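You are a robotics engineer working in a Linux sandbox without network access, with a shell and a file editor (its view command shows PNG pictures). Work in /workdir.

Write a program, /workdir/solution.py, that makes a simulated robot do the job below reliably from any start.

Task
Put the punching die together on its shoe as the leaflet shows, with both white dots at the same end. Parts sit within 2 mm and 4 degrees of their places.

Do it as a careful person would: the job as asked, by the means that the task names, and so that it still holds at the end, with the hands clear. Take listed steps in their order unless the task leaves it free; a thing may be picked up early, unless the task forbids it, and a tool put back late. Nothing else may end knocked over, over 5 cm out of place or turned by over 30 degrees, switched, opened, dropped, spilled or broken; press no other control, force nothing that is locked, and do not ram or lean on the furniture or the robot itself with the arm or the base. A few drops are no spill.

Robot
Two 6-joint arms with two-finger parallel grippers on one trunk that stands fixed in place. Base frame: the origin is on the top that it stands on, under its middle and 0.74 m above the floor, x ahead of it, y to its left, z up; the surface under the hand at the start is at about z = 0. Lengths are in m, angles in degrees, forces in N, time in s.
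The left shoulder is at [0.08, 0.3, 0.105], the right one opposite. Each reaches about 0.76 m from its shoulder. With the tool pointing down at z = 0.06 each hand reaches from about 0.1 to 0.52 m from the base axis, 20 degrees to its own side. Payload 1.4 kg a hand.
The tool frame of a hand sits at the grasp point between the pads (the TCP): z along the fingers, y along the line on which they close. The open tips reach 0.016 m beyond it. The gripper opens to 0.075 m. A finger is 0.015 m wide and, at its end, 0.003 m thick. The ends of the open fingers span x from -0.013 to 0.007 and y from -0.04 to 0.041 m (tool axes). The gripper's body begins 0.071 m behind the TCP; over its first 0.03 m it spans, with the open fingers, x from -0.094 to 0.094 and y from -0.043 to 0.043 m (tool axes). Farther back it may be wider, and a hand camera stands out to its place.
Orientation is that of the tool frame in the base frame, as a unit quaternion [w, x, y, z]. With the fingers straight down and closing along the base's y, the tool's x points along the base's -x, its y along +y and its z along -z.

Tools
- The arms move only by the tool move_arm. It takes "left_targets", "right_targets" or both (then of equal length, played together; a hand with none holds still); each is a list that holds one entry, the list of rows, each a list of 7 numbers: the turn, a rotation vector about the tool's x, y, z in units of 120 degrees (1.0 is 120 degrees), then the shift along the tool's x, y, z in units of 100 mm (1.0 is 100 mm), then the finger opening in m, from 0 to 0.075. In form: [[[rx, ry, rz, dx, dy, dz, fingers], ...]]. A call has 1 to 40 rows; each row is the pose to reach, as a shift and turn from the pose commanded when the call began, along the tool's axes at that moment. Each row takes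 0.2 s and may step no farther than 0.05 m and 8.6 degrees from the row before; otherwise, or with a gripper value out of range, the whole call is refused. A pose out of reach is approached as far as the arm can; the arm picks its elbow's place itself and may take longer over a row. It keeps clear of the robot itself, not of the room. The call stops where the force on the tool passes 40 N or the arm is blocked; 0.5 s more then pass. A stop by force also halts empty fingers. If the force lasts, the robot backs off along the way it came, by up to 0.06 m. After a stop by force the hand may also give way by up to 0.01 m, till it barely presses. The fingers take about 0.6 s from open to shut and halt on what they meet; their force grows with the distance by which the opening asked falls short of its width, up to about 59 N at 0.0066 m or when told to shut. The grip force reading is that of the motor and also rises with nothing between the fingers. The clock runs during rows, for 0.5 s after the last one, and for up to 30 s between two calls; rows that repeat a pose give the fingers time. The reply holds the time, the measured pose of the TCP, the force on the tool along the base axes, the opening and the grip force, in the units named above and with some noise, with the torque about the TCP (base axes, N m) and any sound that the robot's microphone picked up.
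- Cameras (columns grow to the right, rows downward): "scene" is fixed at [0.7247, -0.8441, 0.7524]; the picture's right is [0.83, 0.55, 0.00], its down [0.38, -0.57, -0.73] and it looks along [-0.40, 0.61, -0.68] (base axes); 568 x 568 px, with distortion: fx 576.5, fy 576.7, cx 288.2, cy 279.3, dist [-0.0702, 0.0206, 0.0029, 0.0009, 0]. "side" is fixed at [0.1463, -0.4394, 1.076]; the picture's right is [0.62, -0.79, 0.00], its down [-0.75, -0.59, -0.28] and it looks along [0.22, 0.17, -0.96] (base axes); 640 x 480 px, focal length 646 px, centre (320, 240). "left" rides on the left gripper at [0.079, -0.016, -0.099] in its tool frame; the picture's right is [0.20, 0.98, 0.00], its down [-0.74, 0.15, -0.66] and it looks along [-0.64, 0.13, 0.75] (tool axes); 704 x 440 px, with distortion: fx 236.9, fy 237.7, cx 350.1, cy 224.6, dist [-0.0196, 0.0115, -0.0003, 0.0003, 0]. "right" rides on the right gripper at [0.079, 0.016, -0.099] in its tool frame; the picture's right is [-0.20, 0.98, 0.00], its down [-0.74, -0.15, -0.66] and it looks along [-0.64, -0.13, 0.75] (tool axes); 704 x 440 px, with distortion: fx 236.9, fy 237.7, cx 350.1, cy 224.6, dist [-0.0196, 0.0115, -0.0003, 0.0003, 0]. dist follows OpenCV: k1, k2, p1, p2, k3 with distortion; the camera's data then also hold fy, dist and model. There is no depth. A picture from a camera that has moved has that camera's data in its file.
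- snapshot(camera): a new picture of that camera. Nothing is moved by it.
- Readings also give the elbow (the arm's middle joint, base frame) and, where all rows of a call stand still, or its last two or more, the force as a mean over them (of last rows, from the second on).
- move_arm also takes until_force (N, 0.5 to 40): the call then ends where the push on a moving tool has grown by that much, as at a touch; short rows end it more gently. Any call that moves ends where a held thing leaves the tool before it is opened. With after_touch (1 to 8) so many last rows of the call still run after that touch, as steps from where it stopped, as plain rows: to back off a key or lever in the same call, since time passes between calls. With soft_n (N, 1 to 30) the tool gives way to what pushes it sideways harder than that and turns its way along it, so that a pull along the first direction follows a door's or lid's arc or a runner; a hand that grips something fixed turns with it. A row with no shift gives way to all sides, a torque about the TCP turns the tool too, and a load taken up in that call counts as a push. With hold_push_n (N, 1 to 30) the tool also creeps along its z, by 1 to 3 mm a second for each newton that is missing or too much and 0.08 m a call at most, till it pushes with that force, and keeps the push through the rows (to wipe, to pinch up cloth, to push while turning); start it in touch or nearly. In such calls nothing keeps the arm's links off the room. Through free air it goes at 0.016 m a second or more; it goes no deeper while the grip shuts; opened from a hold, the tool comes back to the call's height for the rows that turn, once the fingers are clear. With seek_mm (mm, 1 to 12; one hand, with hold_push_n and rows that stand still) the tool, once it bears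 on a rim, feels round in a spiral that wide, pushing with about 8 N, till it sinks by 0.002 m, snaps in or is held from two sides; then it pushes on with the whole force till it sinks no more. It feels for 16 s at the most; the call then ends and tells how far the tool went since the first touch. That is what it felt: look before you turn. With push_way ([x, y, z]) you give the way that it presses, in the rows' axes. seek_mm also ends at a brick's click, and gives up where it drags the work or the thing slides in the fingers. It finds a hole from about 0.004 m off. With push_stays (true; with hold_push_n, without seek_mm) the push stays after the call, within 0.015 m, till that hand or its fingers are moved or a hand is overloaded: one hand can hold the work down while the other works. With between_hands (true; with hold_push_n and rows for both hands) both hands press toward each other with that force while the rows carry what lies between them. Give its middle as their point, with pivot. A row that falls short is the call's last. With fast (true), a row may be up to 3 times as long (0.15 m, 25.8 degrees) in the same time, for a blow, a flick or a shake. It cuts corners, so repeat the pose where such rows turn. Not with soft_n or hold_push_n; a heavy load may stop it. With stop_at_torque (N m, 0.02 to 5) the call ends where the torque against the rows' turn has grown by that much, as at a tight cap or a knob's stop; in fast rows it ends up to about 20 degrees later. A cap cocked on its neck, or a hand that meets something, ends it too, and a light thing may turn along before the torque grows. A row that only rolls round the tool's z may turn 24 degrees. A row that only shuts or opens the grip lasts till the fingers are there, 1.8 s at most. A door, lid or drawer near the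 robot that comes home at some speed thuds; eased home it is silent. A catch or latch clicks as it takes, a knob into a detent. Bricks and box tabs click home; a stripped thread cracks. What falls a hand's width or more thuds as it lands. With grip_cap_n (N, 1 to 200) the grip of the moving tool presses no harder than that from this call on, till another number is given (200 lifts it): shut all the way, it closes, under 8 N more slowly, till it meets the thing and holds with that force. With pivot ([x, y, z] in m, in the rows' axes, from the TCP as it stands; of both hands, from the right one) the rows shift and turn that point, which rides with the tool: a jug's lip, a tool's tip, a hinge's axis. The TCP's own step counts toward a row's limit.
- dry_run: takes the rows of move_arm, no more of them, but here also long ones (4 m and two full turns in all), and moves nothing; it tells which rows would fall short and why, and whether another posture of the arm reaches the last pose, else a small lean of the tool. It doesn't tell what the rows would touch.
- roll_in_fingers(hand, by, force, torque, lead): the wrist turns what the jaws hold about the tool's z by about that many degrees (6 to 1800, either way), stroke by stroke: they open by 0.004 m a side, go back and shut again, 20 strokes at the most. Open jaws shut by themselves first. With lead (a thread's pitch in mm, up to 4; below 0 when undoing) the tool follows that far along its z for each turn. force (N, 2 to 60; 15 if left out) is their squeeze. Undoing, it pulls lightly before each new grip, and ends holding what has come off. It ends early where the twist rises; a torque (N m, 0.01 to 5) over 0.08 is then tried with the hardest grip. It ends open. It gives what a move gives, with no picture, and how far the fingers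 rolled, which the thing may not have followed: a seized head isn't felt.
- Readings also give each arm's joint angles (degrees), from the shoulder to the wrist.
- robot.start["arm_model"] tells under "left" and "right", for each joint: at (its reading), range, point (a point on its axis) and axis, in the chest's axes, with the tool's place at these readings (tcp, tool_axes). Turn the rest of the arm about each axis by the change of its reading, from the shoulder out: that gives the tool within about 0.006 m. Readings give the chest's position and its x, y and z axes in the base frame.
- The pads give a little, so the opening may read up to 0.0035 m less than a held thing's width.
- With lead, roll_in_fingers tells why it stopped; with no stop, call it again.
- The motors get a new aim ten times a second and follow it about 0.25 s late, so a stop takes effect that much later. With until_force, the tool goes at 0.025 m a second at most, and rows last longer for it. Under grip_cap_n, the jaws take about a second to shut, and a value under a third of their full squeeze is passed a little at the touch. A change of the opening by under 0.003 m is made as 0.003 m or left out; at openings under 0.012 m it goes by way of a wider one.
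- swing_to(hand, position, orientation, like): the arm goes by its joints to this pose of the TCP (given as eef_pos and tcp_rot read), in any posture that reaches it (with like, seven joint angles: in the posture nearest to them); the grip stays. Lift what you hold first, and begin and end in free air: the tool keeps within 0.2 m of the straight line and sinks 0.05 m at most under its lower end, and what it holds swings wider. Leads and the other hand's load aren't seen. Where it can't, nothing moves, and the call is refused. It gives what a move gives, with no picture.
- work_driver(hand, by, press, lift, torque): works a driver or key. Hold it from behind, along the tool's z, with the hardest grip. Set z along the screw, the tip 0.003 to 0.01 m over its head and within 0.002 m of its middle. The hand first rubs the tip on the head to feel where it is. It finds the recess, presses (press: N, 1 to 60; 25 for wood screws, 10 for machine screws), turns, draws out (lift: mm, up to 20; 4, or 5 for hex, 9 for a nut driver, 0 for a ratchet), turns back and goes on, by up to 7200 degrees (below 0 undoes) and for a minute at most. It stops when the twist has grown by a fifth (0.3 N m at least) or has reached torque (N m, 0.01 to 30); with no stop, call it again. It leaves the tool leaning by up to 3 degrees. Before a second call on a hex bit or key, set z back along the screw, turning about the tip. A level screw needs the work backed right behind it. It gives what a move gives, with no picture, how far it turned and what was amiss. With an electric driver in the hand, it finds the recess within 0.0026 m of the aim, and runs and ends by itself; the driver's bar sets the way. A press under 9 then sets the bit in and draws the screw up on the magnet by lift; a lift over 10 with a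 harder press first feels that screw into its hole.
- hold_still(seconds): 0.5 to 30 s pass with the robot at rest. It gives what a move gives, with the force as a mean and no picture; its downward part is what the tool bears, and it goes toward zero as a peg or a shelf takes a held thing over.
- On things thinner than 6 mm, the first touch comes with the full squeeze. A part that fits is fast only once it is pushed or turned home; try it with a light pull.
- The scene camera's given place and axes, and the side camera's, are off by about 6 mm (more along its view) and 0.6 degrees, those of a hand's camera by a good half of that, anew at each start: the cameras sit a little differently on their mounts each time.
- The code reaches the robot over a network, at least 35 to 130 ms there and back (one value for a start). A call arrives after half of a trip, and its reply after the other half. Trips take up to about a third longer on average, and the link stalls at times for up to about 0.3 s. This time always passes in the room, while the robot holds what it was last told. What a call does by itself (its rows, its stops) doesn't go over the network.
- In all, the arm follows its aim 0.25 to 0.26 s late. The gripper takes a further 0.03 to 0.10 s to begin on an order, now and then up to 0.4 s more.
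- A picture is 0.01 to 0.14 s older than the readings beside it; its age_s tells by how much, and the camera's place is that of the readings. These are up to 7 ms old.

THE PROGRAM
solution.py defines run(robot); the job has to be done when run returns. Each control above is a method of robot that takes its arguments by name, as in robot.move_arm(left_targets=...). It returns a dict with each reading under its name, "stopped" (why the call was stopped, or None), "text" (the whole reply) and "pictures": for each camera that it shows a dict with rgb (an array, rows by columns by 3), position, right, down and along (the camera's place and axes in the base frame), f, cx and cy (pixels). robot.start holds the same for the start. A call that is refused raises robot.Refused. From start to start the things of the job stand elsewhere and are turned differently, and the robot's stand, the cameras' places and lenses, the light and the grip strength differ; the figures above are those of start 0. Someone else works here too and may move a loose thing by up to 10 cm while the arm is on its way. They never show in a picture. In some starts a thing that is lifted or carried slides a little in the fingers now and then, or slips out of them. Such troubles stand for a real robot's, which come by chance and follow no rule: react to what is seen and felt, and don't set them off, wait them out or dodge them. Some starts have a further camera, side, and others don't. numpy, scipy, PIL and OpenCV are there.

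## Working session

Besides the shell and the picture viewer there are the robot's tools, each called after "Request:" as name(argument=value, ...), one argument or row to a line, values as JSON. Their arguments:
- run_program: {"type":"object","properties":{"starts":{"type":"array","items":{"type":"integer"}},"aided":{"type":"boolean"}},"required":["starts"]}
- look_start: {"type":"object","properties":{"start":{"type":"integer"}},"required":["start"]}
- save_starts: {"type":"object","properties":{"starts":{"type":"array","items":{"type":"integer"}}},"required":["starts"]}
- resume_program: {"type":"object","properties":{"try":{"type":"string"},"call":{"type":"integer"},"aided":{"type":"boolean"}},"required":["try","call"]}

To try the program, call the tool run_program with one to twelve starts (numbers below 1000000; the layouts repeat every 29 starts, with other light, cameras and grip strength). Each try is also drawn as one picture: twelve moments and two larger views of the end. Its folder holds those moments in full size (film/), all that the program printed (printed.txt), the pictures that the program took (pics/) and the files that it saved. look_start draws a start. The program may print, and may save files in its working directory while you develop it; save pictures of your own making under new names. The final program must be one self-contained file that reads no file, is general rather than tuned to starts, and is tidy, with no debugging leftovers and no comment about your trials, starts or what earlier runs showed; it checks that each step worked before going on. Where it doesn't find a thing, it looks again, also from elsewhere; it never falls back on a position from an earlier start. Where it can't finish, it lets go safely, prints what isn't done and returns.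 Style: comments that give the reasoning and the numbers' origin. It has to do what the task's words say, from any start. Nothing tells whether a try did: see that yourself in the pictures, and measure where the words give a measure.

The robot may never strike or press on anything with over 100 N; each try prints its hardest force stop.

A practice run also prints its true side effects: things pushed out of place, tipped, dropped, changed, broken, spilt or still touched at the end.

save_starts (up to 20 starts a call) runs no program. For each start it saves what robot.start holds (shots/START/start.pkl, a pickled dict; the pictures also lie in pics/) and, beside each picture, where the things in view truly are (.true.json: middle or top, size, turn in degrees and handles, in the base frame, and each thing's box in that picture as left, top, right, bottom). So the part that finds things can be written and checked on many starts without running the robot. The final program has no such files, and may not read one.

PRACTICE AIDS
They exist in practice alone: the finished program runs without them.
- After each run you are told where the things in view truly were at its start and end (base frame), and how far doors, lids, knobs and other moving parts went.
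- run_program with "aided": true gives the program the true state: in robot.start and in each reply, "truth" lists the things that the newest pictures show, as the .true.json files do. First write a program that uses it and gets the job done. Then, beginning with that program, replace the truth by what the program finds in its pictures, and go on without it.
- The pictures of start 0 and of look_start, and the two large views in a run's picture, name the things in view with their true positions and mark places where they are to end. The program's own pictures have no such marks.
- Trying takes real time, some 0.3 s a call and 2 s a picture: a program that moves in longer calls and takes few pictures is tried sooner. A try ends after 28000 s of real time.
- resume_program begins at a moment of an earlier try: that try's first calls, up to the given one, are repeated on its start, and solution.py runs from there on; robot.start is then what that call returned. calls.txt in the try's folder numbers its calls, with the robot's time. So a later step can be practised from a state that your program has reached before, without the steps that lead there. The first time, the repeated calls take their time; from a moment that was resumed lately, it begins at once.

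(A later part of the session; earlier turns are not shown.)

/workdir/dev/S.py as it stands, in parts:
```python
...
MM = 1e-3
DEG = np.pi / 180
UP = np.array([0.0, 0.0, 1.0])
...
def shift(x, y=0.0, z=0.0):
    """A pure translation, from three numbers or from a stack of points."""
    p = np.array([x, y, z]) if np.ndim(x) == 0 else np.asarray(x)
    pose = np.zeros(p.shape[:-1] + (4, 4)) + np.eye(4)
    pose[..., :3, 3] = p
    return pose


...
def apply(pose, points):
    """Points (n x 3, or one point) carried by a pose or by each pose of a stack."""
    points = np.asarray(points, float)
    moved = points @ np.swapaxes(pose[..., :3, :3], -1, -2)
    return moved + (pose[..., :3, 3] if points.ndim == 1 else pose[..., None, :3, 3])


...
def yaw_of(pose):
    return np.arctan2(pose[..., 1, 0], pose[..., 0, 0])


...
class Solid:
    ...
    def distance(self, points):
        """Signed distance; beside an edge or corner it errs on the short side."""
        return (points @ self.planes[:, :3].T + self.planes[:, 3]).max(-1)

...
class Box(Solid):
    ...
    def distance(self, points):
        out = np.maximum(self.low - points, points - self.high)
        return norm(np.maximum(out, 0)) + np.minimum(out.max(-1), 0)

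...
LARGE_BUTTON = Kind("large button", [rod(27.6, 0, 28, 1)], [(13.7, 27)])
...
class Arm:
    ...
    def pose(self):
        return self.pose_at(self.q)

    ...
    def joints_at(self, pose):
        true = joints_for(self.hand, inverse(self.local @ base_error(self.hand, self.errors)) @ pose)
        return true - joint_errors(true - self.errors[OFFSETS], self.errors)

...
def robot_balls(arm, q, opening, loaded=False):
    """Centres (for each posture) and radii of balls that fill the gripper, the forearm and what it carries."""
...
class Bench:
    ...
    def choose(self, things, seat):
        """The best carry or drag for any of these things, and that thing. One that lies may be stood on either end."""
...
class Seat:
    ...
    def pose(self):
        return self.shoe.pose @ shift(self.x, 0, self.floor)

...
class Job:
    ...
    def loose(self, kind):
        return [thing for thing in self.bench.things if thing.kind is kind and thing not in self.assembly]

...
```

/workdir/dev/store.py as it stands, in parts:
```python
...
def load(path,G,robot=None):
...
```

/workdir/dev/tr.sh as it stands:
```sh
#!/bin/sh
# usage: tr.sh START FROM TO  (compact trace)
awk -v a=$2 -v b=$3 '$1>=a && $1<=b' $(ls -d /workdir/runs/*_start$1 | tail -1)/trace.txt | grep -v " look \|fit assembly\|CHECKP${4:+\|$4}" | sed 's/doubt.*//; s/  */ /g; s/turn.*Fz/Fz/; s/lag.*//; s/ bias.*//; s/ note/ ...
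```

```bash
cd /workdir && cat src/70_plan.py | sed -n 236,470p; cat dev/store.py; ls runs/025_start362 | head -40 | tr '\n' ' '; cat runs/025_start362/printed.txt
```

```text
        for low in np.array([0, 4, 8, 12, 16] if seat.guide is PILLAR else [0]) * MM:
            tools = [shift(height * UP) @ tool for height in np.linspace(low, top, 4)]
            # The fitting is where the pitch matters most; and a longer slide is a little worse.
            cost = self.costs(arm, tools, GRIPS[kind][0] * MM + RELEASE_ROOM, across(kind is STRIPPER), [thing])
            cost += 4 * pitch_cost() + low / (10 * MM)
            drop[cost < best] = low
            best = np.minimum(best, cost)
        return best, drop

    def best_carry(self, kind, taking, leaving):
        """The cheapest (cost, arm, tool in the part's frame when taken, and when left, index of the latter)."""
        total = np.array([same_when_turned(kind, a) + b for a, b in zip(taking, leaving)])
        hand, pitch, heading = np.unravel_index(total.argmin(), total.shape)
        turns = range(len(HEADINGS)) if kind.round else (0, len(HEADINGS) // 2) if kind is TOP_PLATE else (0,)
        first = min(((heading + turn) % len(HEADINGS) for turn in turns), key=lambda i: taking[hand][pitch, i])
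        return Carry(total.min(), self.arms[hand], grasps(kind)[pitch, first], grasps(kind)[pitch, heading], (hand, pitch, heading))

    def gaps_round(self, thing, poses):
        """For each of these poses, the gap between the thing and its nearest neighbour."""
        feet = apply(poses, surface_points(thing.kind)[::2]) * [1, 1, 0] + 5 * MM * UP
        return np.min([other.distance(feet) for other in self.things + self.fixed if other is not thing]
                      + [self.beside_clutter(feet)], 0).min(-1)

    def free_spots(self, thing):
        """Spots of bare bench 3 cm apart, the turns that matter there, and a cost for each that grows as room runs out."""
        spots = np.array(list(itertools.product(np.arange(0.1, 0.6, 0.03), np.arange(-0.66, 0.67, 0.03))))
        reach = np.min([norm(spots - arm_base(arm.hand)[:2]) for arm in self.arms], 0)
        spots = shift(np.c_[spots, np.zeros(len(spots))][(reach > 0.18) & (reach < 0.53)])
        yaws = HEADINGS[:1] if thing.kind.round else HEADINGS
        cost = crowding(self.gaps_round(thing, spots[:, None] @ spin(2, yaws)))
        return spots[np.isfinite(cost).any(1)], yaws, cost[np.isfinite(cost).any(1)]

    def fitting(self, thing, seat, taking=None):
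        """The best carry to the seat, given the costs of taking the thing."""
        costs, drops = zip(*(self.seat_costs(arm, thing, seat) for arm in self.arms))
        carry = self.best_carry(thing.kind, np.zeros_like(costs) if taking is None else taking, costs)
        carry.drop = np.array(drops)[carry.index]
        return carry, costs

    def plan(self, thing, seat):
        """The next carry of the thing toward its seat: straight there, or to a spot from which that is easier."""
        kind = thing.kind
        taking = [self.table_costs(arm, thing) for arm in self.arms]
        best, fitting = self.fitting(thing, seat, taking)
        # A carry more is worth about 30 degrees of pitch at the seat, and more for a part that topples easily.
        extra = 12 if kind.slender else 3
        least = extra + np.min(taking) + np.min(fitting)
        if best.cost <= least + 1 or not np.isfinite(least):
            return best
        # Spots are ranked by the arms' reach alone, which is quick, and only the first ones checked for room.
        spots, yaws, crowded = self.free_spots(thing)
        any_way = Thing(TOP_PLATE if kind is STRIPPER else kind, None)
        there = np.array([self.table_costs(arm, any_way, spots, False) for arm in self.arms], np.float32)
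        legs = [np.array([same_when_turned(kind, cost) for cost in ends], np.float32)[:, None] for ends in (taking, fitting)]
        arrive, leave = (np.array([(np.roll(there, -turn, -1) + leg).min((0, 2, 3)) for turn in range(len(yaws))]).T for leg in legs)
        nearer = 20 + 20 * norm(spots[:, :2, 3] - seat.pose[:2, 3])[:, None]  # where even that takes a further carry
        rank = arrive + np.minimum(leave, nearer) + crowded + extra
        for _ in range(24):
            spot, turn = np.unravel_index(rank.argmin(), rank.shape)
            if not rank[spot, turn] < best.cost:
                break
            pose = spots[spot] @ spin(2, yaws[turn])
            there = [self.table_costs(arm, thing, pose) for arm in self.arms]
            relay = self.best_carry(kind, taking, there)
            relay.cost += min(self.best_carry(kind, there, fitting).cost, nearer[spot, 0]) + crowded[spot, turn] + extra
            relay.spot = pose
            best = min(best, relay, key=lambda carry: carry.cost)
            rank[spot] = np.inf
        return best

    def choose(self, things, seat):
        """The best carry or drag for any of these things, and that thing. One that lies may be stood on either end."""
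        def plans(planner):
            for thing in things:
                poses = [thing.pose]
                if thing.fallen and len(thing.kind.solids) == 1:
                    poses.append(thing.pose @ shift(thing.kind.height * UP) @ spin(0, np.pi))
                for thing.pose in poses:
                    yield planner(thing), thing, thing.pose

        for planner in (lambda thing: self.plan(thing, seat), self.plan_drag):
            best, thing, pose = min(plans(planner), key=lambda plan: plan[0].cost)
            thing.pose = pose
            if np.isfinite(best.cost):
                break
        return best, thing

    def still_fits(self, carry, seat):
        costs, drops = self.seat_costs(carry.arm, carry.arm.held, seat)
        carry.drop = drops[carry.index[1:]]
        return costs[carry.index[1:]] < carry.cost + 3

    def spot_for(self, arm):
        """A pose close by in which the arm can leave what it holds, just as it holds it."""
        thing = arm.held
        spots, yaws, crowded = self.free_spots(thing)
        poses = spots[:, None] @ spin(2, HEADINGS)
        tools = poses @ inverse(arm.in_hand)
        tools = np.array([tools, hovering(tools, thing.kind)])
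        cost = crowded + norm(spots[:, None, :3, 3] - thing.middle) / 0.15
        likely = cost + self.costs(arm, tools, 0, check=False)
        cost = cost + self.costs(arm, shift(3 * MM * UP) @ tools, arm.width + RELEASE_ROOM, likely < np.sort(likely, None)[400])
        if not np.isfinite(cost.min()):
            raise Hopeless(f"there is no place to put the {thing.kind.name} down")
        return poses[np.unravel_index(cost.argmin(), cost.shape)]

    def plan_drag(self, thing):
        """For a thing that cannot be taken where it is: a loose grasp, and a place near by to drag it to."""
        tools, costs, turns, opening = loose_grasps(thing)
        costs = np.array([costs + self.costs(arm, [tools, hovering(tools, thing.kind)], opening) for arm in self.arms])
        hands, which = np.nonzero(np.isfinite(costs))
        if not len(hands):
            return Drag(np.inf, None, None, opening, None)
        pads = apply(tools[which], PAD)
        turned = shift(pads) @ spin(2, np.outer([0.5, 1], turns[which])) @ shift(-pads) @ thing.pose
        costs = costs[hands, which] + np.maximum(10 * MM - self.gaps_round(thing, turned).min(0), 0) / (2 * MM)
        drags = []
        for i in np.argsort(costs)[:6]:
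            arm, tool = self.arms[hands[i]], tools[which[i]]
            cost, path = self.best_drag(thing, turned[1, i], arm, tool, opening)
            drags.append(Drag(costs[i] + cost, arm, inverse(thing.pose) @ tool, opening, path))
        return min(drags, key=lambda drag: drag.cost)

    def best_drag(self, thing, pose, arm, tool, opening):
        """The cost and the moves of the best straight drag for a thing that the tool holds in that pose."""
        steps, ground = np.arange(-0.12, 0.121, 0.03), Thing(thing.kind, pose).ground
        ends = np.array([(0, 0, turn * DEG, x, y, 0) for turn in range(-50, 51, 25) for x in steps for y in steps])
        moves = ground @ twist(ends * np.linspace(0, 1, 7)[1:, None, None]) @ inverse(ground)
        gaps = self.gaps_round(thing, moves @ pose)
        # A little of its weight is taken, which keeps the fingertips off the bench.
        moves, places = shift(3 * MM * UP) @ moves, moves[-1] @ pose
        tools = np.concatenate([moves @ tool, hovering(moves[-1:] @ tool, thing.kind)])
        cost = self.costs(arm, tools, opening, gaps.min(0) > min(self.gaps_round(thing, pose) - MM, 12 * MM), [thing]) / 2
        cost += crowding(np.maximum(gaps[-1], 0.026)) + norm(ends[:, 3:]) / 0.08 + 2 * ends[:, 2] ** 2
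        # A place from which it still cannot be taken counts by how near it is.
        far = 20 + 100 * np.min([norm(places[:, :2, 3] - arm_base(one.hand)[:2]) for one in self.arms], 0)
        likely = cost + np.min([self.table_costs(one, thing, places, False).min((1, 2)) for one in self.arms] + [far], 0)
        best = np.inf, None
        for i in np.argsort(likely)[:8]:
            if likely[i] < best[0]:
                taking = min([self.table_costs(one, thing, places[i]).min() for one in self.arms] + [far[i]])
                best = min(best, (cost[i] + taking, moves[:, i]), key=lambda one: one[0])
        return best

    def way_to(self, arm, goal):
        """Postures that lead to the goal with room to spare: lifted at the shoulder as far as it takes."""
        def lifted(q, angle):
            return np.clip(q + np.array([0, -1, 0, 1, 0, 0]) * angle * DEG, LOWEST, np.maximum(HIGHEST, q))

        def folded(q):
            return np.r_[q[0], FOLDED[1:4], q[4:] / 2]

        ways = [[lifted(arm.q, a), lifted(goal, b)] for a, b in sorted(itertools.product((0, 6, 13, 22, 34), repeat=2), key=sum)]
        ways += [[lifted(arm.q, a), folded(arm.q), folded(goal), lifted(goal, b)] for a in (6, 22) for b in (6, 22)]
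        best, widest = None, 0
        for way in ways:
            corners = np.array([arm.q] + way + [goal])
            q = np.vstack([np.linspace(a, b, 2 + int(abs(b - a).max() / (1.5 * DEG))) for a, b in zip(corners, corners[1:])])
            gap = self.room(arm, q, arm.width if arm.held else max(arm.width, arm.opening), arm.held is not None)
            # Near its ends a way cannot have more room than they have; from there on it wants 15 mm.
            tips = arm.pose_at(q)[:, :3, 3]
            wanted = np.minimum(15 * MM, np.minimum(*(max(gap[end] - MM, -0.02) + norm(tips - tips[end]) / 8 for end in (0, -1))))
            spare = (gap - wanted).min() + 10 * MM
            if spare > widest:
                best, widest = corners[1:], spare
            if spare >= 10 * MM:
                break
        if best is None:
            raise Trouble(f"no free way for the {arm.hand} arm")
        return [q for q, before in zip(best, [arm.q] + list(best)) if abs(q - before).max() > 1e-6] or [goal]


Drag = collections.namedtuple("Drag", "cost arm taken opening moves")


class Carry:
    def __init__(self, cost, arm, taken, left, index):
        self.cost, self.arm, self.taken, self.left, self.index = cost, arm, taken, left, index
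        self.spot = None  # where the part is set down on the bench, if it does not go to its seat
        self.drop = 0.0  # how far over its seat it is let go


class Seat:
    """A part's place on the shoe, and the entrances through which its foot has to find its way there."""

    def __init__(self, shoe, kind, x, floor, *entrances):
        self.shoe, self.kind, self.x, self.floor = shoe, kind, x * MM, floor * MM
        self.entrances = [(height * MM, guide) for height, guide in entrances]
        self.entry, self.guide = self.entrances[0]
        self.hover = self.entry + self.hover_for(kind)  # the height of the part's foot as it arrives
        self.thing = None  # the part that has been fitted here
        self.helped = 0  # how often it had to be helped down after it was let go
        self.feet = np.array([rim.mean(0) * [1, 0, 0] for rim in kind.rims[:2]] or [np.zeros(3)])  # where it has to enter

    @staticmethod
    def hover_for(kind):
        """High enough that a part which has slid down in the fingers on its way still touches nothing."""
        return np.clip(over_fingertips(kind) + 5 * MM, 15 * MM, 35 * MM)

    @property
    def pose(self):
        return self.shoe.pose @ shift(self.x, 0, self.floor)

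    def has_entered(self, thing):
        """Whether a part is in line with the seat, between it and the entrance. On a rim, it leans by 9 degrees at most."""
        offset = (thing.pose - self.pose)[:3, 3]
        return lean_of(thing.pose) < 11 * DEG and norm(offset[:2]) < 3 * MM and -4 * MM < offset[2] < self.entry - self.floor + 4 * MM

    def is_filled_by(self, thing):
        """The task allows 2 mm and 4 degrees; a picture tells a height to about 0.5 mm and a lean to 1 degree.

        A punch's head has play, which blurs its height; but a punch is either home or 7 mm proud.
        """
        proud, lean = (3.5 * MM, 4 * DEG) if self.kind in PUNCHES else (1.2 * MM, 2.5 * DEG)
        return self.has_entered(thing) and thing.pose[2, 3] < self.floor + proud and lean_of(thing.pose) < lean


# The leaflet's steps in their order: part, place along the shoe, height of its foot when seated, and the
# height and owner of each entrance (mm). The small button, the red spring and the small punch go at the dot's end.
STEPS = [
    (SMALL_BUTTON, -25, 5, (24, SHOE)), (LARGE_BUTTON, 25, 5, (24, SHOE)),
    (PILLAR, -74, 5, (24, SHOE)), (PILLAR, 74, 5, (24, SHOE)),
    (COLLAR, -74, 24, (117, PILLAR)), (COLLAR, 74, 24, (117, PILLAR)),
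    (STRIPPER, 0, 38, (117, PILLAR)),
    (RED_SPRING, -25, 46.3, (49, STRIPPER)), (YELLOW_SPRING, 25, 46.3, (49, STRIPPER)),
    (SMALL_PUNCH, -25, 38.6, (74, RED_SPRING), (46, STRIPPER)), (LARGE_PUNCH, 25, 38.6, (74, YELLOW_SPRING), (46, STRIPPER)),
    (TOP_PLATE, 0, 84.7, (117, PILLAR)),
]


import pickle,os,numpy as np
def dump(obj,path,G,robot):
    names={id(v):k for k,v in G.items() if isinstance(v,G['Kind']) or (isinstance(v,type) and v.__module__==G['Kind'].__module__)}
    class P(pickle.Pickler):
        def persistent_id(s,o):
            if o is robot: return ('robot',)
            if id(o) in names: return ('g',names[id(o)])
            if isinstance(o,np.ndarray) and o.dtype==np.uint8 and o.shape==(440,704,3):
                if id(o) not in SAVED:
                    f=os.path.abspath('rgb%03d.npy'%len(SAVED));np.save(f,o);SAVED[id(o)]=(f,o)
                return ('rgb',SAVED[id(o)][0])
            if isinstance(o,np.ndarray) and o.dtype==np.float32 and o.shape[:2]==(440,704): return ('none',)
            if isinstance(o,np.ndarray) and o.dtype==np.float32 and o.ndim==2 and o.shape[1]==128:
                if id(o) not in SAVED:
                    f=os.path.abspath('mark%03d.npy'%len(SAVED));np.save(f,o);SAVED[id(o)]=(f,o)
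                return ('rgb',SAVED[id(o)][0])
    with open(path,'wb') as f: P(f).dump(obj)
SAVED={};LOADED={}
def load(path,G,robot=None):
    class U(pickle.Unpickler):
        def persistent_load(s,p):
            if p[0]=='robot': return robot
            if p[0]=='g': return G[p[1]]
            if p[0]=='none': return None
            if p[1] not in LOADED:
                o=LOADED[p[1]]=np.load(p[1]);SAVED[id(o)]=(p[1],o)
            return LOADED[p[1]]
    with open(path,'rb') as f: return U(f).load()
calls.txt cp044.pkl cp083.pkl cp100.pkl cp110.pkl cp119.pkl cp129.pkl cp142.pkl cp159.pkl cp198.pkl cp220.pkl cp246.pkl cp272.pkl cp300.pkl cp326.pkl film film.png look046.pkl look051.pkl look054.pkl look056.pkl look060.pkl look083.pkl look085.pkl look090.pkl look092.pkl look098.pkl look100.pkl look103.pkl look108.pkl look112.pkl look113.pkl look117.pkl look119.pkl look122.pkl look127.pkl look131.pkl look132.pkl look136.pkl look138.pkl 
```

```bash
cd /workdir/dev && cat > q1.py <<'E'
import sys,time,resource,signal,traceback
import S,store
from S import *
job=store.load(sys.argv[1],vars(S))
seat=next(s for s in job.seats if not s.thing)
def alarm(*a): raise KeyboardInterrupt
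signal.signal(signal.SIGALRM,alarm);signal.alarm(200)
t=time.time()
try:
    c,th=job.bench.choose(job.loose(seat.kind),seat)
    print(seat.kind.name,type(c).__name__,c.cost,getattr(c,'spot',None))
except KeyboardInterrupt: traceback.print_exc()
print('s',time.time()-t,'MB',resource.getrusage(resource.RUSAGE_SELF).ru_maxrss/1024)
E
python3 q1.py ../runs/025_start362/cp326.pkl; free -m; cat /sys/fs/cgroup/memory.max 2>/dev/null; cat /sys/fs/cgroup/memory.events 2>/dev/null; cat /sys/fs/cgroup/memory.peak 2>/dev/null; ls -la --time-style=full-iso ../runs/025_start362/{cp326.pkl,trace.txt,film.png,printed.txt,calls.txt}; df -h /workdir | tail -1; du -sh ../runs
```

```text
stripper plate Drag 10.603853024195843 None
s 8.317641496658325 MB 680.0546875
               total        used        free      shared  buff/cache   available
Mem:            3984         503        2573          13        1143        3481
Swap:              0           0           0
-rw-r--r-- 1 agent agent    6690 1970-01-01 00:00:00.000000000 +0000 ../runs/025_start362/calls.txt
-rw-r--r-- 1 agent agent 5544930 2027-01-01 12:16:14.901593002 +0000 ../runs/025_start362/cp326.pkl
-rw-r--r-- 1 agent agent 1218293 1970-01-01 00:00:00.000000000 +0000 ../runs/025_start362/film.png
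-rw-r--r-- 1 agent agent       0 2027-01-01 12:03:46.797565659 +0000 ../runs/025_start362/printed.txt
-rw-r--r-- 1 agent agent   39247 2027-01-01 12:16:14.901593002 +0000 ../runs/025_start362/trace.txt
/dev/vda        252G   11G   72G  13% /
8.1G	../runs
```

```bash
cd /workdir && grep -E "PLAN|TROUBLE|search|slid|STOPPED" runs/025_start375/trace.txt | tail -12 | cut -c1-170; echo; grep -E "PLAN|TROUBLE|search|slid|STOPPED|note pillar|note try|proud" runs/025_start376/trace.txt | sed -n 7,60p | cut -c1-150
```

```text
163 PLAN pillar 74 at [0.142 0.030] right cost 0.1 pitch 10 drop 0  t 360
173   note slid 1 pillar [-0.0 0.2 0.0] [0.7 0.1 -0.8] ev [31 31 26 19 18] sup 0.57 n 85
188 PLAN collar -74 at [0.551 -0.300] right cost 1.2 pitch 15 drop 8  t 416
214 PLAN collar 74 at [0.320 -0.011] right cost 1.2 pitch 15 drop 8  t 478
240 PLAN stripper plate 0 at [0.247 0.214] left cost 3.3 pitch 5 drop 0 relay [0.25 0.12] t 540
257 PLAN stripper plate 0 at [0.251 0.118] right cost 0.2 pitch 10 drop 0  t 577
285 PLAN red spring -25 at [0.428 -0.237] right cost 0.0 pitch 10 drop 0  t 658
307 PLAN relay drag yellow spring [0.728 -0.139] right cost 8.5 pitch 58 roll 0 skew -0 [-120 -90] turn 0
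309 TROUBLE the yellow spring is not where it was | width 42.5 tool [706 -164 76]
315   note search yellow spring [0.73 -0.14] 0.29U[806 -124 14] 0.14L[820 -118 11] 0.11L[914 -252 13] t 754
319   note search yellow spring [0.81 -0.12] 0.36U[807 -124 14] 0.28L[820 -118 6] 0.22L[917 -252 16] t 768
319 TROUBLE hopeless there is no way to bring the yellow spring to its place

115 PLAN pillar -74 at [0.130 0.028] right cost 0.0 pitch 10 drop 0  t 251
133   note try 0 offset [0. 0.] tried [0.43 0.26] deep 7.3
137   note slid 2 pillar [0.2 0.3 -0.0] [5.1 -0.2 -5.3] ev [9 15 15 6 10] sup 0.61 n 59
137   note pillar [ 3.02  3.69 -2.47] 0.2
137 TROUBLE the pillar is not in its hole | width 15.2 tool [289 -67 96]
142   note slid 1 pillar [0.0 0.2 -0.0] [-0.8 -0.3 0.5] ev [19 20 15 11 4] sup 0.43 n 86
148 PLAN pillar -74 at [0.220 -0.148] right cost 0.0 pitch 10 drop 0  t 317
150 TROUBLE the pillar is not where it was | width 30.0 tool [215 -154 153]
156   note search pillar [0.22 -0.15] 0.21U[88 56 67] 0.18U[236 -104 56] 0.17U[429 -218 60] t 332
161   note search pillar [0.09 0.06] 0.47U[218 -151 56] 0.23U[77 84 67] 0.21U[229 29 56] t 350
161 PLAN pillar -74 at [0.218 -0.151] right cost 0.0 pitch 10 drop 0  t 353
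181   note try 0 offset [0. 0.] tried [0.48 0.09] deep 8.7
185   note slid 3 pillar [0.1 -2.2 -0.0] [0.2 0.0 -0.1] ev [18 12 17 18 -4] sup 0.61 n 61
185   note pillar [1.9  2.39 0.77] 2.4
185 TROUBLE the pillar is not in its hole | width 15.2 tool [288 -68 93]
196 PLAN pillar -74 at [0.221 -0.150] right cost 0.0 pitch 10 drop 0  t 420
214   note try 0 offset [0. 0.] tried [ 0.44 -0.19] deep 8.3
218   note pillar [-0.18 -0.09  0.35] 0.1
221   note proud -0.8 lean 0.2 support 0.46
221 PLAN pillar 74 at [0.090 0.068] right cost 0.7 pitch 10 drop 0  t 460
231   note slid 2 pillar [0.0 -0.5 0.0] [1.4 0.0 -0.9] ev [26 25 29 27 18] sup 0.61 n 90
241   note try 0 offset [0. 0.] tried [-0.66 -0.37] deep 6.7
245   note pillar [0.99 0.89 6.92] 0.3
254   note proud -0.1 lean 0.1 support 0.55
254 PLAN collar -74 at [0.513 -0.398] right cost 1.2 pitch 15 drop 8  t 534
270   note try 0 offset [0. 0.] tried [-0.23  0.66] deep 6.5
281   note proud -0.9 lean 0.1 support 0.63
281 PLAN collar 74 at [0.690 -0.343] right cost 7.5 pitch 40 drop 0 relay [0.34 -0.54] t 602
298 PLAN collar 74 at [0.342 -0.540] right cost 1.2 pitch 15 drop 8  t 636
306 STOPPED stopped in row 6 (right hand): the held thing left the tool; the commanded pose is now the measured one | time_s: 580.7
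306 TROUBLE stopped in row 6 (right hand): the held thing left the tool; the commanded pose is now the measured one | width 0.0 tool [336 -537 47]
315   note search collar [0.34 -0.54] 0.55U[337 -540 7] 0.33L[337 -539 7] 0.06U[331 -522 7] t 657
315 PLAN collar 74 at [0.337 -0.540] right cost 1.2 pitch 15 drop 8  t 660
331   note try 0 offset [0. 0.] tried [-0.71 -0.17] deep 7.9
342   note proud 0.2 lean 0.1 support 0.6
342 PLAN stripper plate 0 at [0.148 0.180] right cost 0.7 pitch 10 drop 0  t 723
350 STOPPED stopped in row 5 (right hand): the held thing left the tool; the commanded pose is now the measured one | time_s: 661.5
350 TROUBLE stopped in row 5 (right hand): the held thing left the tool; the commanded pose is now the measured one | width 0.0 tool [145 180 48]
360   note search stripper plate [0.15 0.18] 0.62U[149 184 6] 0.31U[126 178 6] 0.29U[174 191 6] t 755
360 PLAN stripper plate 0 at [0.149 0.184] right cost 0.9 pitch 10 drop 0  t 756
377   note try 0 offset [0. 0.] tried [-0.52  1.23] deep 6.9
388   note proud 0.7 lean 0.2 support 0.71
388 PLAN red spring -25 at [0.421 -0.237] right cost 0.0 pitch 10 drop 0  t 897
403   note try 0 offset [0. 0.] tried [-0.12  0.15] deep 2.8
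410   note proud 0.6 lean 0.2 support 0.78
410 PLAN yellow spring 25 at [0.471 -0.169] right cost 0.1 pitch 10 drop 0  t 944
425   note try 0 offset [0. 0.] tried [ 0.59 -0.55] deep 2.9
432   note proud -0.3 lean 0.2 support 0.86
432 PLAN small punch -25 at [0.040 -0.096] right cost 0.3 pitch 5 drop 0  t 994
450   note try 0 offset [0. 0.] tried [0.05 0.38] deep 6.2
459   note try 0 offset [0. 0.] tried [0.14 0.31] deep 7.3
465   note proud -0.7 lean 0.1 support 0.7
465 PLAN large punch 25 at [0.146 -0.092] right cost 0.1 pitch 10 drop 0  t 1075
484   note try 0 offset [0. 0.] tried [-0.94  0.33] deep 8.5
```

```bash
cd /workdir && cat dev/lk2.py | head -30; dev/tr.sh 362 102 107 | head; dev/tr.sh 362 138 200 'glide\| down\|fit best' | head -50; python3 dev/lk2.py 362:103 362:108 362:122 362:127 plain
```

```text
from lk import *
# usage: lk2.py RUN:n RUN:n .. [plain] [big]
a=[x.split(':') for x in sys.argv[1:] if ':' in x];h=(150,130) if 'big' in sys.argv else (110,95);z=1.5 if 'big' in sys.argv else 2
ims=[draw(*get(r if '_' in r else glob.glob('/workdir/runs/*_start'+r)[-1].split('/')[-1],int(n))[:2],zoom=z,half=h,edges='plain' not in sys.argv) for r,n in a]
k=3
if len(ims)>k: ims+=[ims[0]*0]*(-len(ims)%k)
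cv2.imwrite('/workdir/v/a.png',np.vstack([np.hstack(ims[i:i+k]) for i in range(0,len(ims),k)])[...,::-1])
102 travel left [23 24 114 66 42 -56] err [1.3 0.8 -0.0]
103 fit loose large button sup 0.42 n 127 x [-0.0 -0.0 0.1] [-0.1 0.4 -0.2] -0.11 
104 down z36.6 rtz [-0.9 0.3 0.4] Fz 2
105 glide z18.3 rtz [-1.5 1.3 3.4] Fz 16
106 push z13.8 rtz [-1.9 2.9 5.6] Fz 28
107 STOPPED stopped in row 1 (left hand): the force on the tool passed its limit at 40 N (the readings are from after the stop); t
107 TROUBLE stopped in row 1 (left hand): the force on the tool passed its limit at 40 N (the readings are from after the stop); t
138 search large button [0.33 0.22] 0.26L[392 214 14] 0.20L[331 62 38] 0.19L[330 63 39] t 348
139 travel left [-25 2 103 67 -2 -23] err [0.7 -0.7 -1.7]
141 travel left [-3 2 103 67 6 28] err [1.0 -0.3 2.0]
142 search large button [0.39 0.21] 0.34L[391 213 14] 0.18U[385 215 14] 0.16U[381 106 36] t 365
142 PLAN large button 25 at [0.39 0.19] left cost 12.9 pitch -40 drop 0 relay [0.22 0.39] t 371
143 travel left [8 26 95 76 50 113] err [6.4 2.8 3.5]
144 fit loose large button sup 0.57 n 123 x [0.0 -0.0 -0.3] [-0.9 -2.8 -0.1] 0.04 
147 push z13.8 rtz [1.7 0.9 -1.3] Fz 2
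148 width 26.9 of 27.6
149 fit loose large button sup 0.51 n 108 x [0.0 -0.0 1.0] [0.1 1.0 1.6] 0.09 
149 held off (tool axes) [0.8 -0.2 0.4] [2.1 0.4 0.9]
152 travel left [2 25 107 85 -17 28] err [3.9 1.0 -3.5]
153 inhand 0 large button [0.0 0.1 -0.0] [-0.1 -0.1 -0.4] ev [51 43 36 39 27] sup 0.62 n 107
155 push z-2.0 rtz [0.4 2.8 3.4] Fz 4
156 press -1 z29.5 F [-2 -1 -1] 
157 press -1 z29.5 F [-4 -1 0] 
159 PLAN large button 25 at [0.22 0.39] left cost 0.2 pitch 10 drop 0 t 405
160 travel left [29 -16 131 57 1 1] err [-2.3 -4.0 -6.6]
161 fit loose large button sup 0.61 n 131  [-0.3 -1.1 0.3] 0.05 
164 push z25.3 rtz [0.2 0.2 -1.3] Fz 0
165 width 26.9 of 27.6
166 fit loose large button sup 0.61 n 123  [-0.1 0.4 0.4] 0.09 
166 held off (tool axes) [-0.0 0.2 0.2] [-0.4 -0.4 1.3]
168 travel left [-30 26 84 62 1 -3] err [-6.2 -0.1 1.5]
169 inhand 0 large button [0.1 0.1 0.0] [-0.1 0.1 -0.1] ev [55 50 43 43 35] sup 0.59 n 124
171 inhand 0 large button [-0.0 0.1 -0.0] [0.0 0.0 -0.0] ev [62 58 51 51 42] sup 0.65 n 124
175 push z22.5 rtz [-0.9 -0.5 0.9] Fz 7
176 push z17.0 rtz [2.2 0.3 1.8] Fz 4
176 aside 3.2
176 try 0 offset [0. 0.] tried [-0.96 0.06] deep 5.2
177 press 14 z20.2 F [-0 0 6] 
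178 press 14 z18.8 F [-3 2 5] 
179 press 14 z18.5 F [-6 3 7] 
180 press 18 z18.8 F [-5 2 10] 
181 press 22 z19.1 F [-3 -0 15] 
182 press 26 z19.2 F [-4 1 18] 
183 press 30 z19.4 F [-3 1 22] 
184 press 34 z19.1 F [-2 1 25] 
185 press 38 z17.1 F [-2 -0 26] 
186 press 38 z14.9 F [-3 1 27] 
187 press 38 z14.3 F [-4 1 28] 
188 press 42 z12.6 F [-4 1 30] 
189 press 42 z8.9 F [-4 -0 27] 
190 press 42 z6.0 F [-4 -1 28] 
191 press 42 z4.4 F [-5 0 30] 
192 press 42 z3.9 F [-4 0 32] 
193 press 21 z5.9 F [-3 0 26] 
194 press -1 z29.1 F [-8 4 -2] 
195 press -1 z29.6 F [-6 3 -5] 
198 proud 1.6 lean 0.1 support 0.76
```

View /workdir/v/a.png

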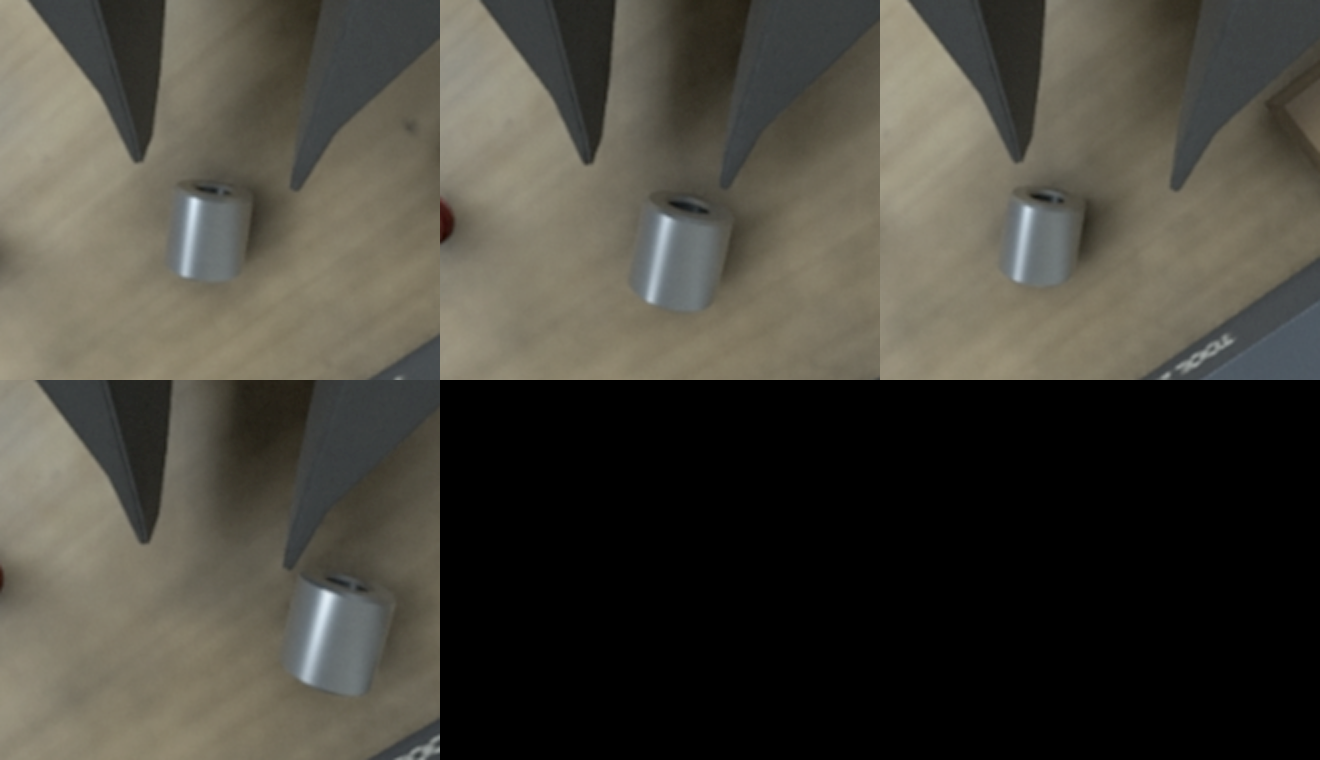

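```bash
cd /workdir && cat src/10_basics.py src/40_arm.py
```

```text
import collections
import functools
import itertools

import cv2
import numpy as np
from numpy.linalg import inv as inverse
from scipy.ndimage import gaussian_filter1d
from scipy.sparse import csr_matrix
from scipy.spatial import ConvexHull
from scipy.spatial.distance import cdist
from scipy.spatial.transform import Rotation

MM = 1e-3
DEG = np.pi / 180
UP = np.array([0.0, 0.0, 1.0])


# ---------------------------------------------------------------------------
# Poses: 4 x 4 matrices. Most helpers also take stacks of them.
# ---------------------------------------------------------------------------

def shift(x, y=0.0, z=0.0):
    """A pure translation, from three numbers or from a stack of points."""
    p = np.array([x, y, z]) if np.ndim(x) == 0 else np.asarray(x)
    pose = np.zeros(p.shape[:-1] + (4, 4)) + np.eye(4)
    pose[..., :3, 3] = p
    return pose


def spin(axis, angle):
    """A pure turn about coordinate axis 0, 1 or 2."""
    i, j = (axis + 1) % 3, (axis + 2) % 3
    pose = np.zeros(np.shape(angle) + (4, 4)) + np.eye(4)
    pose[..., i, i] = pose[..., j, j] = np.cos(angle)
    pose[..., j, i] = np.sin(angle)
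    pose[..., i, j] = -np.sin(angle)
    return pose


def twist(x):
    """The pose given by a rotation vector x[:3] and a shift x[3:]."""
    x = np.asarray(x, float)
    pose = shift(x[..., 3:])
    pose[..., :3, :3] = Rotation.from_rotvec(x[..., :3].reshape(-1, 3)).as_matrix().reshape(x.shape[:-1] + (3, 3))
    return pose


def untwist(pose):
    return np.concatenate([Rotation.from_matrix(pose[..., :3, :3]).as_rotvec(), pose[..., :3, 3]], -1)


def apply(pose, points):
    """Points (n x 3, or one point) carried by a pose or by each pose of a stack."""
    points = np.asarray(points, float)
    moved = points @ np.swapaxes(pose[..., :3, :3], -1, -2)
    return moved + (pose[..., :3, 3] if points.ndim == 1 else pose[..., None, :3, 3])


def standing(x, y, yaw=0.0, z=0.0):
    return shift(x, y, z) @ spin(2, yaw)


def yaw_of(pose):
    return np.arctan2(pose[..., 1, 0], pose[..., 0, 0])


def lean_of(pose):
    return np.arccos(np.clip(pose[..., 2, 2], -1, 1))


def wrap(angle):
    return (angle + np.pi) % (2 * np.pi) - np.pi


def norm(v):
    return np.linalg.norm(v, axis=-1)


def unit(v):
    return v / np.maximum(norm(v), 1e-12)[..., None]


# ---------------------------------------------------------------------------
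# Arm kinematics. Lengths and limits are those of robot.start["arm_model"];
# the left arm is the right one's mirror image in its readings only.
# ---------------------------------------------------------------------------

SIDE = {"right": 1, "left": -1}
JOINT_AXES = (2, 1, 1, 1, 0, 2)
JOINT_STEPS = np.array([[0, 0, 0], [0.02, 0, 0], [0, 0, 0.264], [-0.06, 0, 0.245], [0, 0, 0.0739], [0, 0, 0]])
WRIST_TO_TCP = np.array([0.044, 0, 0.1664])
ELBOW_BEND = np.arctan2(0.06, 0.245)


def arm_base(hand):
    return np.array([0.06, -0.3 * SIDE[hand], 0.105])


def link_poses(hand, q):
    pose, poses = shift(arm_base(hand)), []
    for j, axis in enumerate(JOINT_AXES):
        pose = pose @ shift(JOINT_STEPS[j]) @ spin(axis, q[..., j])
        poses.append(pose)
    return poses


def forward(hand, q):
    return link_poses(hand, q)[5] @ shift(WRIST_TO_TCP)


def joints_for(hand, tool):
    """Closed-form inverse kinematics, elbow up; NaN where the pose is out of reach."""
    wrist = apply(tool, -WRIST_TO_TCP) - arm_base(hand)
    q1 = np.arctan2(wrist[..., 1], wrist[..., 0])
    m = spin(2, -q1) @ tool
    pitch = np.arctan2(m[..., 0, 2], m[..., 2, 2]) % (2 * np.pi)
    q5 = -np.arcsin(np.clip(m[..., 1, 2], -1, 1))
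    q6 = np.arctan2(m[..., 1, 0], m[..., 1, 1])
    upper, fore, last = norm(JOINT_STEPS[2:5])
    r = norm(wrist[..., :2]) - JOINT_STEPS[1, 0] - last * np.sin(pitch)
    z = wrist[..., 2] - last * np.cos(pitch)
    cosine = (r * r + z * z - upper ** 2 - fore ** 2) / (2 * upper * fore)
    bend = np.arccos(np.where(abs(cosine) < 1, cosine, np.nan))
    q2 = np.arctan2(r, z) - np.arctan2(fore * np.sin(bend), upper + fore * cosine)
    q3 = bend + ELBOW_BEND
    return np.stack([q1, q2, q3, pitch - q2 - q3, q5, q6], -1)


def jacobian(hand, q):
    """Turn and shift of the TCP (base axes) for each joint's unit turn."""
    links = link_poses(hand, q)
    tcp = apply(links[5], WRIST_TO_TCP)
    axes = np.array([link[:3, axis] for link, axis in zip(links, JOINT_AXES)])
    return np.hstack([axes, np.cross(axes, tcp - np.array([link[:3, 3] for link in links]))]).T


def tool_pose(point, heading, pitch):
    """The tool at a point with its jaws level, fingers leaning by pitch toward the heading."""
    return shift(np.asarray(point, float)) @ spin(2, heading) @ spin(1, np.pi - pitch)


# ---------------------------------------------------------------------------
# One arm: what its readings mean, and how to bring it where it should be.
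# ---------------------------------------------------------------------------

class Trouble(Exception):
    """A step did not go as planned; the message says what was seen or felt."""


class Hopeless(Exception):
    """The job cannot be finished."""


# Friction holds each joint back like a dead band, of these half-widths in the readings of a reversal.
PLAY = np.array([0.06, 0.22, 0.17, 0.5, 0.3, 0.4]) * DEG
SCATTER = np.array([0.3, 0.6, 1.1, 0.8, 0.5, 0.5]) * DEG  # how far the same move differs from one time to the next
STIFFNESS = np.array([430, 430, 430, 15, 15, 15])  # N m per radian by which a joint's command is ahead of its reading
FLEX = MM / 6  # per newton, the links bend by this much more than the readings tell
HARDEST_PUSH = 32  # N, as read: a push fit takes up to 25, friction up to 6, and at 40 the robot stops
RUN_UP = np.array([0.25, 0.4, 0.7, 0.6, 0.4, 0.5]) * DEG  # a turn that surely takes up a joint's play
WRIST_LAG = np.array([0, 0, 0, 0.6, 0.6, 0.6])  # in rows: the wrist settles about 0.12 s later than the arm
# Joint ranges less 3 degrees, by which a command may run ahead. The elbow is straight at 14 degrees.
LOWEST = np.array([-140, -85, 22, -85, -85, -115]) * DEG
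HIGHEST = np.array([140, 115, 170, 85.5, 85, 115]) * DEG
FOLDED = np.array([0, -15, 82, 81, 0, 0]) * DEG  # the hand is 0.27 m up and within 0.29 m of its base
PAD = np.array([2, 0, 12]) * MM  # a point near the fingertip that has pad all round it
# An arm's errors: six joint offsets, the sag of joints 2 to 4 under a unit of gravity_loads, and the turn
# and shift of its camera's mount and of its base. Spreads and usual values are as calibrations give them.
OFFSETS, SAG, MOUNT, BASE = slice(0, 6), slice(6, 9), slice(9, 15), slice(15, 21)
ERROR_SPREAD = np.r_[np.array([0.5, 1, 1, 3, 3, 3, 0.3, 0.3, 0.4, 0.4, 0.4, 0.4]) * DEG, np.array([4, 4, 7]) * MM,
                     np.array([0.3, 0.7, 0.1]) * DEG, np.array([8, 5, 3]) * MM]
USUAL_ERRORS = np.r_[np.zeros(6), np.array([0.25, 0.15, 0.95]) * DEG, np.zeros(7), -0.8 * DEG, np.zeros(4)]
ROW_SHIFT, ROW_TURN = 0.046, 8 * DEG  # a row may step 0.05 m and 8.6 degrees
TRAVEL_STEP = 0.035


def gravity_loads(q):
    """The arm's own weight on joints 2 to 4, roughly in proportion to the links' masses."""
    wrist = 0.5 * np.sin(q[..., 1] + q[..., 2] + q[..., 3])
    elbow = wrist + np.sin(q[..., 1] + q[..., 2] - ELBOW_BEND)
    zero = np.zeros_like(wrist)
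    return np.stack([zero, elbow + 1.2 * np.sin(q[..., 1]), elbow, wrist, zero, zero], -1)


def joint_errors(q, errors):
    """True minus read joint angles."""
    return errors[OFFSETS] + gravity_loads(q) * np.r_[0, errors[SAG], 0, 0]


def base_error(hand, errors):
    return shift(arm_base(hand)) @ twist(errors[BASE]) @ shift(-arm_base(hand))


def true_tool(hand, q, errors):
    return base_error(hand, errors) @ forward(hand, q + joint_errors(q, errors))


def pose_from_axes(axes, position):
    pose = shift(np.array(position, float))
    pose[:3, :3] = Rotation.from_matrix(np.transpose(axes)).as_matrix()
    return pose


def given_camera_pose(data):
    return pose_from_axes([data["right"], data["down"], data["along"]], data["position"])


class Arm:
    def __init__(self, robot, hand):
        self.robot, self.hand = robot, hand
        model = robot.start["arm_model"][hand]
        tool = pose_from_axes(model["tool_axes"], np.add(model["tcp"], [0, 0, arm_base(hand)[2]]))
        self.given_mount = inverse(tool) @ given_camera_pose(robot.start["pictures"][hand])
        self.errors = USUAL_ERRORS.copy()
        self.local = np.eye(4)  # what the latest picture shows beyond these errors
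        self.q = joints_for(hand, tool)
        self.aim = self.q.copy()  # the commanded pose, as joint angles
        self.goal = self.q.copy()  # the readings that this command was meant to give
        self.way = np.zeros(6)  # the sense in which each joint turned last
        self.bias = np.zeros(6)  # command minus reading, apart from friction and load
        self.opening = self.width = OPEN
        self.force = 0.0
        self.held = None  # the thing in the fingers
        self.in_hand = None  # and its pose in the tool frame
        self.parked = FOLDED - [25 * DEG * SIDE[hand], 0, 0, 0, 0, 0]  # turned away from the other arm

    @property
    def mount(self):
        return self.given_mount @ twist(self.errors[MOUNT])

    @property
    def pose(self):
        return self.pose_at(self.q)

    def pose_at(self, q):
        """Where the tool truly is at these readings."""
        return self.local @ true_tool(self.hand, q, self.errors)

    def joints_at(self, pose):
        true = joints_for(self.hand, inverse(self.local @ base_error(self.hand, self.errors)) @ pose)
        return true - joint_errors(true - self.errors[OFFSETS], self.errors)

    def read(self, reply):
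        """The position is read more finely than the joints, so they are worked out from it."""
        w, x, y, z = reply[self.hand + "_tcp_rot"]
        tool = shift(np.array(reply[self.hand + "_eef_pos"], float))
        tool[:3, :3] = Rotation.from_quat([x, y, z, w]).as_matrix()
        a, s = reply[self.hand + "_joint angles"], SIDE[self.hand]
        coarse = np.array([a[0] * s, a[1], a[3], a[4], (a[5] - 90) * s, a[6] * s]) * DEG
        have = forward(self.hand, coarse)
        miss = np.r_[untwist(tool @ inverse(have))[:3], tool[:3, 3] - have[:3, 3]]
        weight = 1 / np.repeat([0.07 * DEG, 0.08 * MM], 3)
        rows = np.vstack([jacobian(self.hand, coarse) * weight[:, None], np.eye(6) / (0.04 * DEG)])
        self.q = coarse + np.linalg.lstsq(rows, np.r_[miss * weight, np.zeros(6)], rcond=None)[0]
        self.width, self.force = reply[self.hand + "_width"], norm(reply[self.hand + "_wrist_force"])
        if self.held:
            self.held.pose = self.pose @ self.in_hand

    def lead_for(self, q, point, force):
        """How far the command has to be ahead of the joints for a point of the tool to press straight down."""
        lever = forward(self.hand, q)[:3, :3] @ point
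        return -force * np.r_[np.cross(lever, UP), UP] @ jacobian(self.hand, q) / STIFFNESS

    def rows_between(self, a, b, step, turn):
        tools = forward(self.hand, np.linspace(a, b, 9))
        moves = untwist(inverse(tools[:-1]) @ tools[1:])
        return int(max(8 * norm(moves[:, 3:]).max() / step, 8 * norm(moves[:, :3]).max() / turn) * 0.999) + 1

    def play(self, aims, **options):
        """Sends joint aims as rows; 22 rows at most turn the tool by less than half a turn."""
        aims = np.vstack([np.linspace(a, b, self.rows_between(a, b, ROW_SHIFT, ROW_TURN) + 1)[1:]
                          for a, b in zip([self.aim] + list(aims), aims)])
        for first in range(0, len(aims), 22):
            chunk = aims[first:first + 22]
            steps = untwist(inverse(forward(self.hand, self.aim)) @ forward(self.hand, chunk))
            rows = np.c_[steps[:, :3] / (120 * DEG), steps[:, 3:] / 0.1, np.full(len(chunk), self.opening)]
            try:
                reply = self.robot.move_arm(**{self.hand + "_targets": [rows.tolist()]}, **options)
            except self.robot.Refused as refusal:
                self.goal = self.q.copy()
                raise Trouble(f"a move was refused: {refusal}") from refusal
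            self.read(reply)
            if reply["stopped"]:
                # After a stop the command is the measured pose.
                self.aim, self.goal = self.q.copy(), self.q.copy()
                self.way, self.bias = np.zeros(6), np.zeros(6)
                raise Trouble(reply["stopped"])
            self.aim = chunk[-1]

    def follow(self, goals, step=TRAVEL_STEP, rest=2, free=True):
        """Goes through these readings, with each joint's command ahead by its friction, its lag and its load.

        In free air what is left over is allowed for from then on; of mere scatter, only a third.
        """
        path, ways, turning_from = [self.goal], [], self.q if free else self.goal
        for goal in goals:
            change = goal - turning_from
            self.way = np.where(abs(change) > 0.004 * DEG, np.sign(change), self.way)
            count = self.rows_between(path[-1], goal, step, 0.8 * ROW_TURN)
            shares = np.linspace(0, 1, count + 1)[1:]
            if count > 2:  # short steps at both ends keep the load from swinging
                shares = np.r_[shares[0] / 3, shares[:-1], 1 - shares[0] / 3, 1]
            path += list(path[-1] + (goal - path[-1]) * shares[:, None])
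            ways += [self.way] * len(shares)
            turning_from = goal
        self.goal = path[-1]
        path, ways = np.array(path + path[-1:] * rest), np.array(ways + ways[-1:] * rest)
        aims = path[1:] + self.bias + PLAY * ways + WRIST_LAG * np.gradient(path, axis=0)[1:]
        if self.held:
            middle = apply(self.in_hand, self.held.kind.height / 2 * UP)
            aims -= [self.lead_for(q, middle, self.held.kind.weight) for q in path[1:]]
        self.play(aims)
        if free:
            miss = self.goal - self.q
            self.bias = np.clip(self.bias + miss - 0.65 * np.clip(miss, -SCATTER, SCATTER), -6 * DEG, 6 * DEG)

    def reach(self, poses, partly=False):
        """The readings for these poses; with partly, for as many of them as come before the first one out of reach."""
        goals = self.joints_at(poses)
        good = ((goals > LOWEST - 2 * DEG) & (goals < HIGHEST + 2 * DEG)).all(-1)
        if partly:
            return goals[np.cumprod(good) > 0]
        if not good.all():
            raise Trouble(f"out of the {self.hand} arm's reach")
        return goals

    def glide(self, pose, step=0.012, rest=2, free=True, partly=False):
        """Goes straight to a pose close by, by that step a row."""
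        start = self.pose_at(self.goal)
        move = untwist(inverse(start) @ pose)
        shares = np.linspace(0, 1, int(norm(move[3:]) / step) + 2)[1:]
        goals = self.reach(start @ twist(shares[:, None] * move), partly)
        if len(goals):
            self.follow(goals, 2 * step, rest, free)
        trace("steer", self, pose, free)

    def come_down(self, pose, height=6 * MM):
        """Reaches a pose from above, with every joint already turning as it will on the way farther down.

        Small corrections drown in the joints' play. Made again from above, the same way repeats to a millimetre.
        """
        goal, above, below = self.reach(shift(np.outer([0, height, -3 * MM], UP)) @ pose)
        way = np.where(below < goal, -1, 1)
        start = goal - way * np.maximum((goal - above) * way, RUN_UP)
        self.follow([start, start, (start + 2 * goal) / 3, goal], 0.012, rest=3)
        trace("down", self, pose, True)

    def press(self, point, force):
        """Presses straight down with a point of the tool; gives that point's height.

        A command that merely lies deeper would not do: the soft wrist gives way, and the push turns sideways.
        """
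        aim = self.q + self.bias + self.lead_for(self.q, point, force)
        self.play([(self.aim + aim) / 2, aim, aim, aim])
        self.goal = self.q.copy()
        trace("press", self, point, force)
        return apply(self.pose, point)[2] + force * FLEX

    def relax(self):
        """Takes all force off what the tool touches, so that nothing springs away when the fingers open."""
        for _ in range(2):
            self.press(PAD, -1)

    def press_home(self, point, height):
        """Presses no harder than it takes to keep the point going, until it has stopped at that height."""
        force, before = 14, np.inf
        for _ in range(20):
            now = self.press(point, force)
            if now < height - 3 * MM:  # there is nothing under it
                break
            if now > before - MM:
                if now < height + 0.5 * MM or self.force > HARDEST_PUSH or force > 1.4 * HARDEST_PUSH:
                    break
                force += 4
            before = now
        self.press(point, force / 2)
        self.relax()

    def set_opening(self, opening, squeeze=200):
        """The squeeze (N) is the fingers' full one unless it is given."""
        self.opening = float(np.clip(opening, 0, OPEN))
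        self.play([self.aim] * (4 if squeeze == 200 else 7), grip_cap_n=squeeze)
```

```bash
cd /workdir/dev && cat > q2.py <<'E'
import sys,pickle
import S,store
from S import *
np.set_printoptions(precision=1,suppress=True,linewidth=200)
for n,m in ((103,106),(122,125)):
    job,p,_=store.load('../runs/025_start362/look%03d.pkl'%n,vars(S))
    import glob
    arm=job.arm
    th=job.loose(LARGE_BUTTON)[0]
    job2=store.load('../runs/025_start362/cp%03d.pkl'%(100 if n==103 else 119),vars(S))
    c,t=job2.bench.choose(job2.loose(LARGE_BUTTON),job2.seats[1])
    tool=shift(5.6*MM*UP)@th.pose@c.taken
    q=arm.joints_at(tool)
    cs,rs=robot_balls(arm,q,0.042)
    print('q',q/DEG,'tool',tool[:3,3]/MM)
    for o in job.bench.things+job.bench.fixed:
        d=o.distance(cs)-rs;i=d.argmin()
        if d[i]<0.04: print(o.kind.name,round(d[i]/MM,1),'ball',apply(inverse(tool),cs[i])/MM,'at',cs[i]/MM,'thing',o.pose[:3,3]/MM,round(yaw_of(o.pose)/DEG))
    d=cs[:,2]-rs;print('table',np.sort(d)[:3]/MM,d[-7:]/MM)
E
python3 q2.py; ls ../runs/025_start362/film
```

```text
q [ 20.7  25.9 118.3  57.3  42.5 -59.1] tool [331.7 257.4  26.5]
large button 7.2 ball [ -2.  -22.5  14.5] at [354.  248.   14.8] thing [330.9 220.6  13.8] -63
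table [11.6 11.6 11.6] [147.9  84.7  95.7 128.9 289.  240.3 191.6]
q [ 18.   25.6 118.7  56.   43.1 -61.1] tool [333.8 243.2  26.5]
rack 34.6 ball [-28. -34. -53.] at [370.2 298.9  44.1] thing [503.5 339.9   0. ] -135
large button 7.2 ball [ -2.  -22.5  14.5] at [355.8 233.4  14.8] thing [332.2 206.5  13.8] 82
table [11.6 11.6 11.6] [147.9  83.7  94.1 129.2 289.4 240.7 192. ]
00_0s.png
01_27s.png
02_50s.png
03_79s.png
04_117s.png
05_148s.png
06_188s.png
07_269s.png
08_349s.png
09_433s.png
10_538s.png
11_663s.png
```

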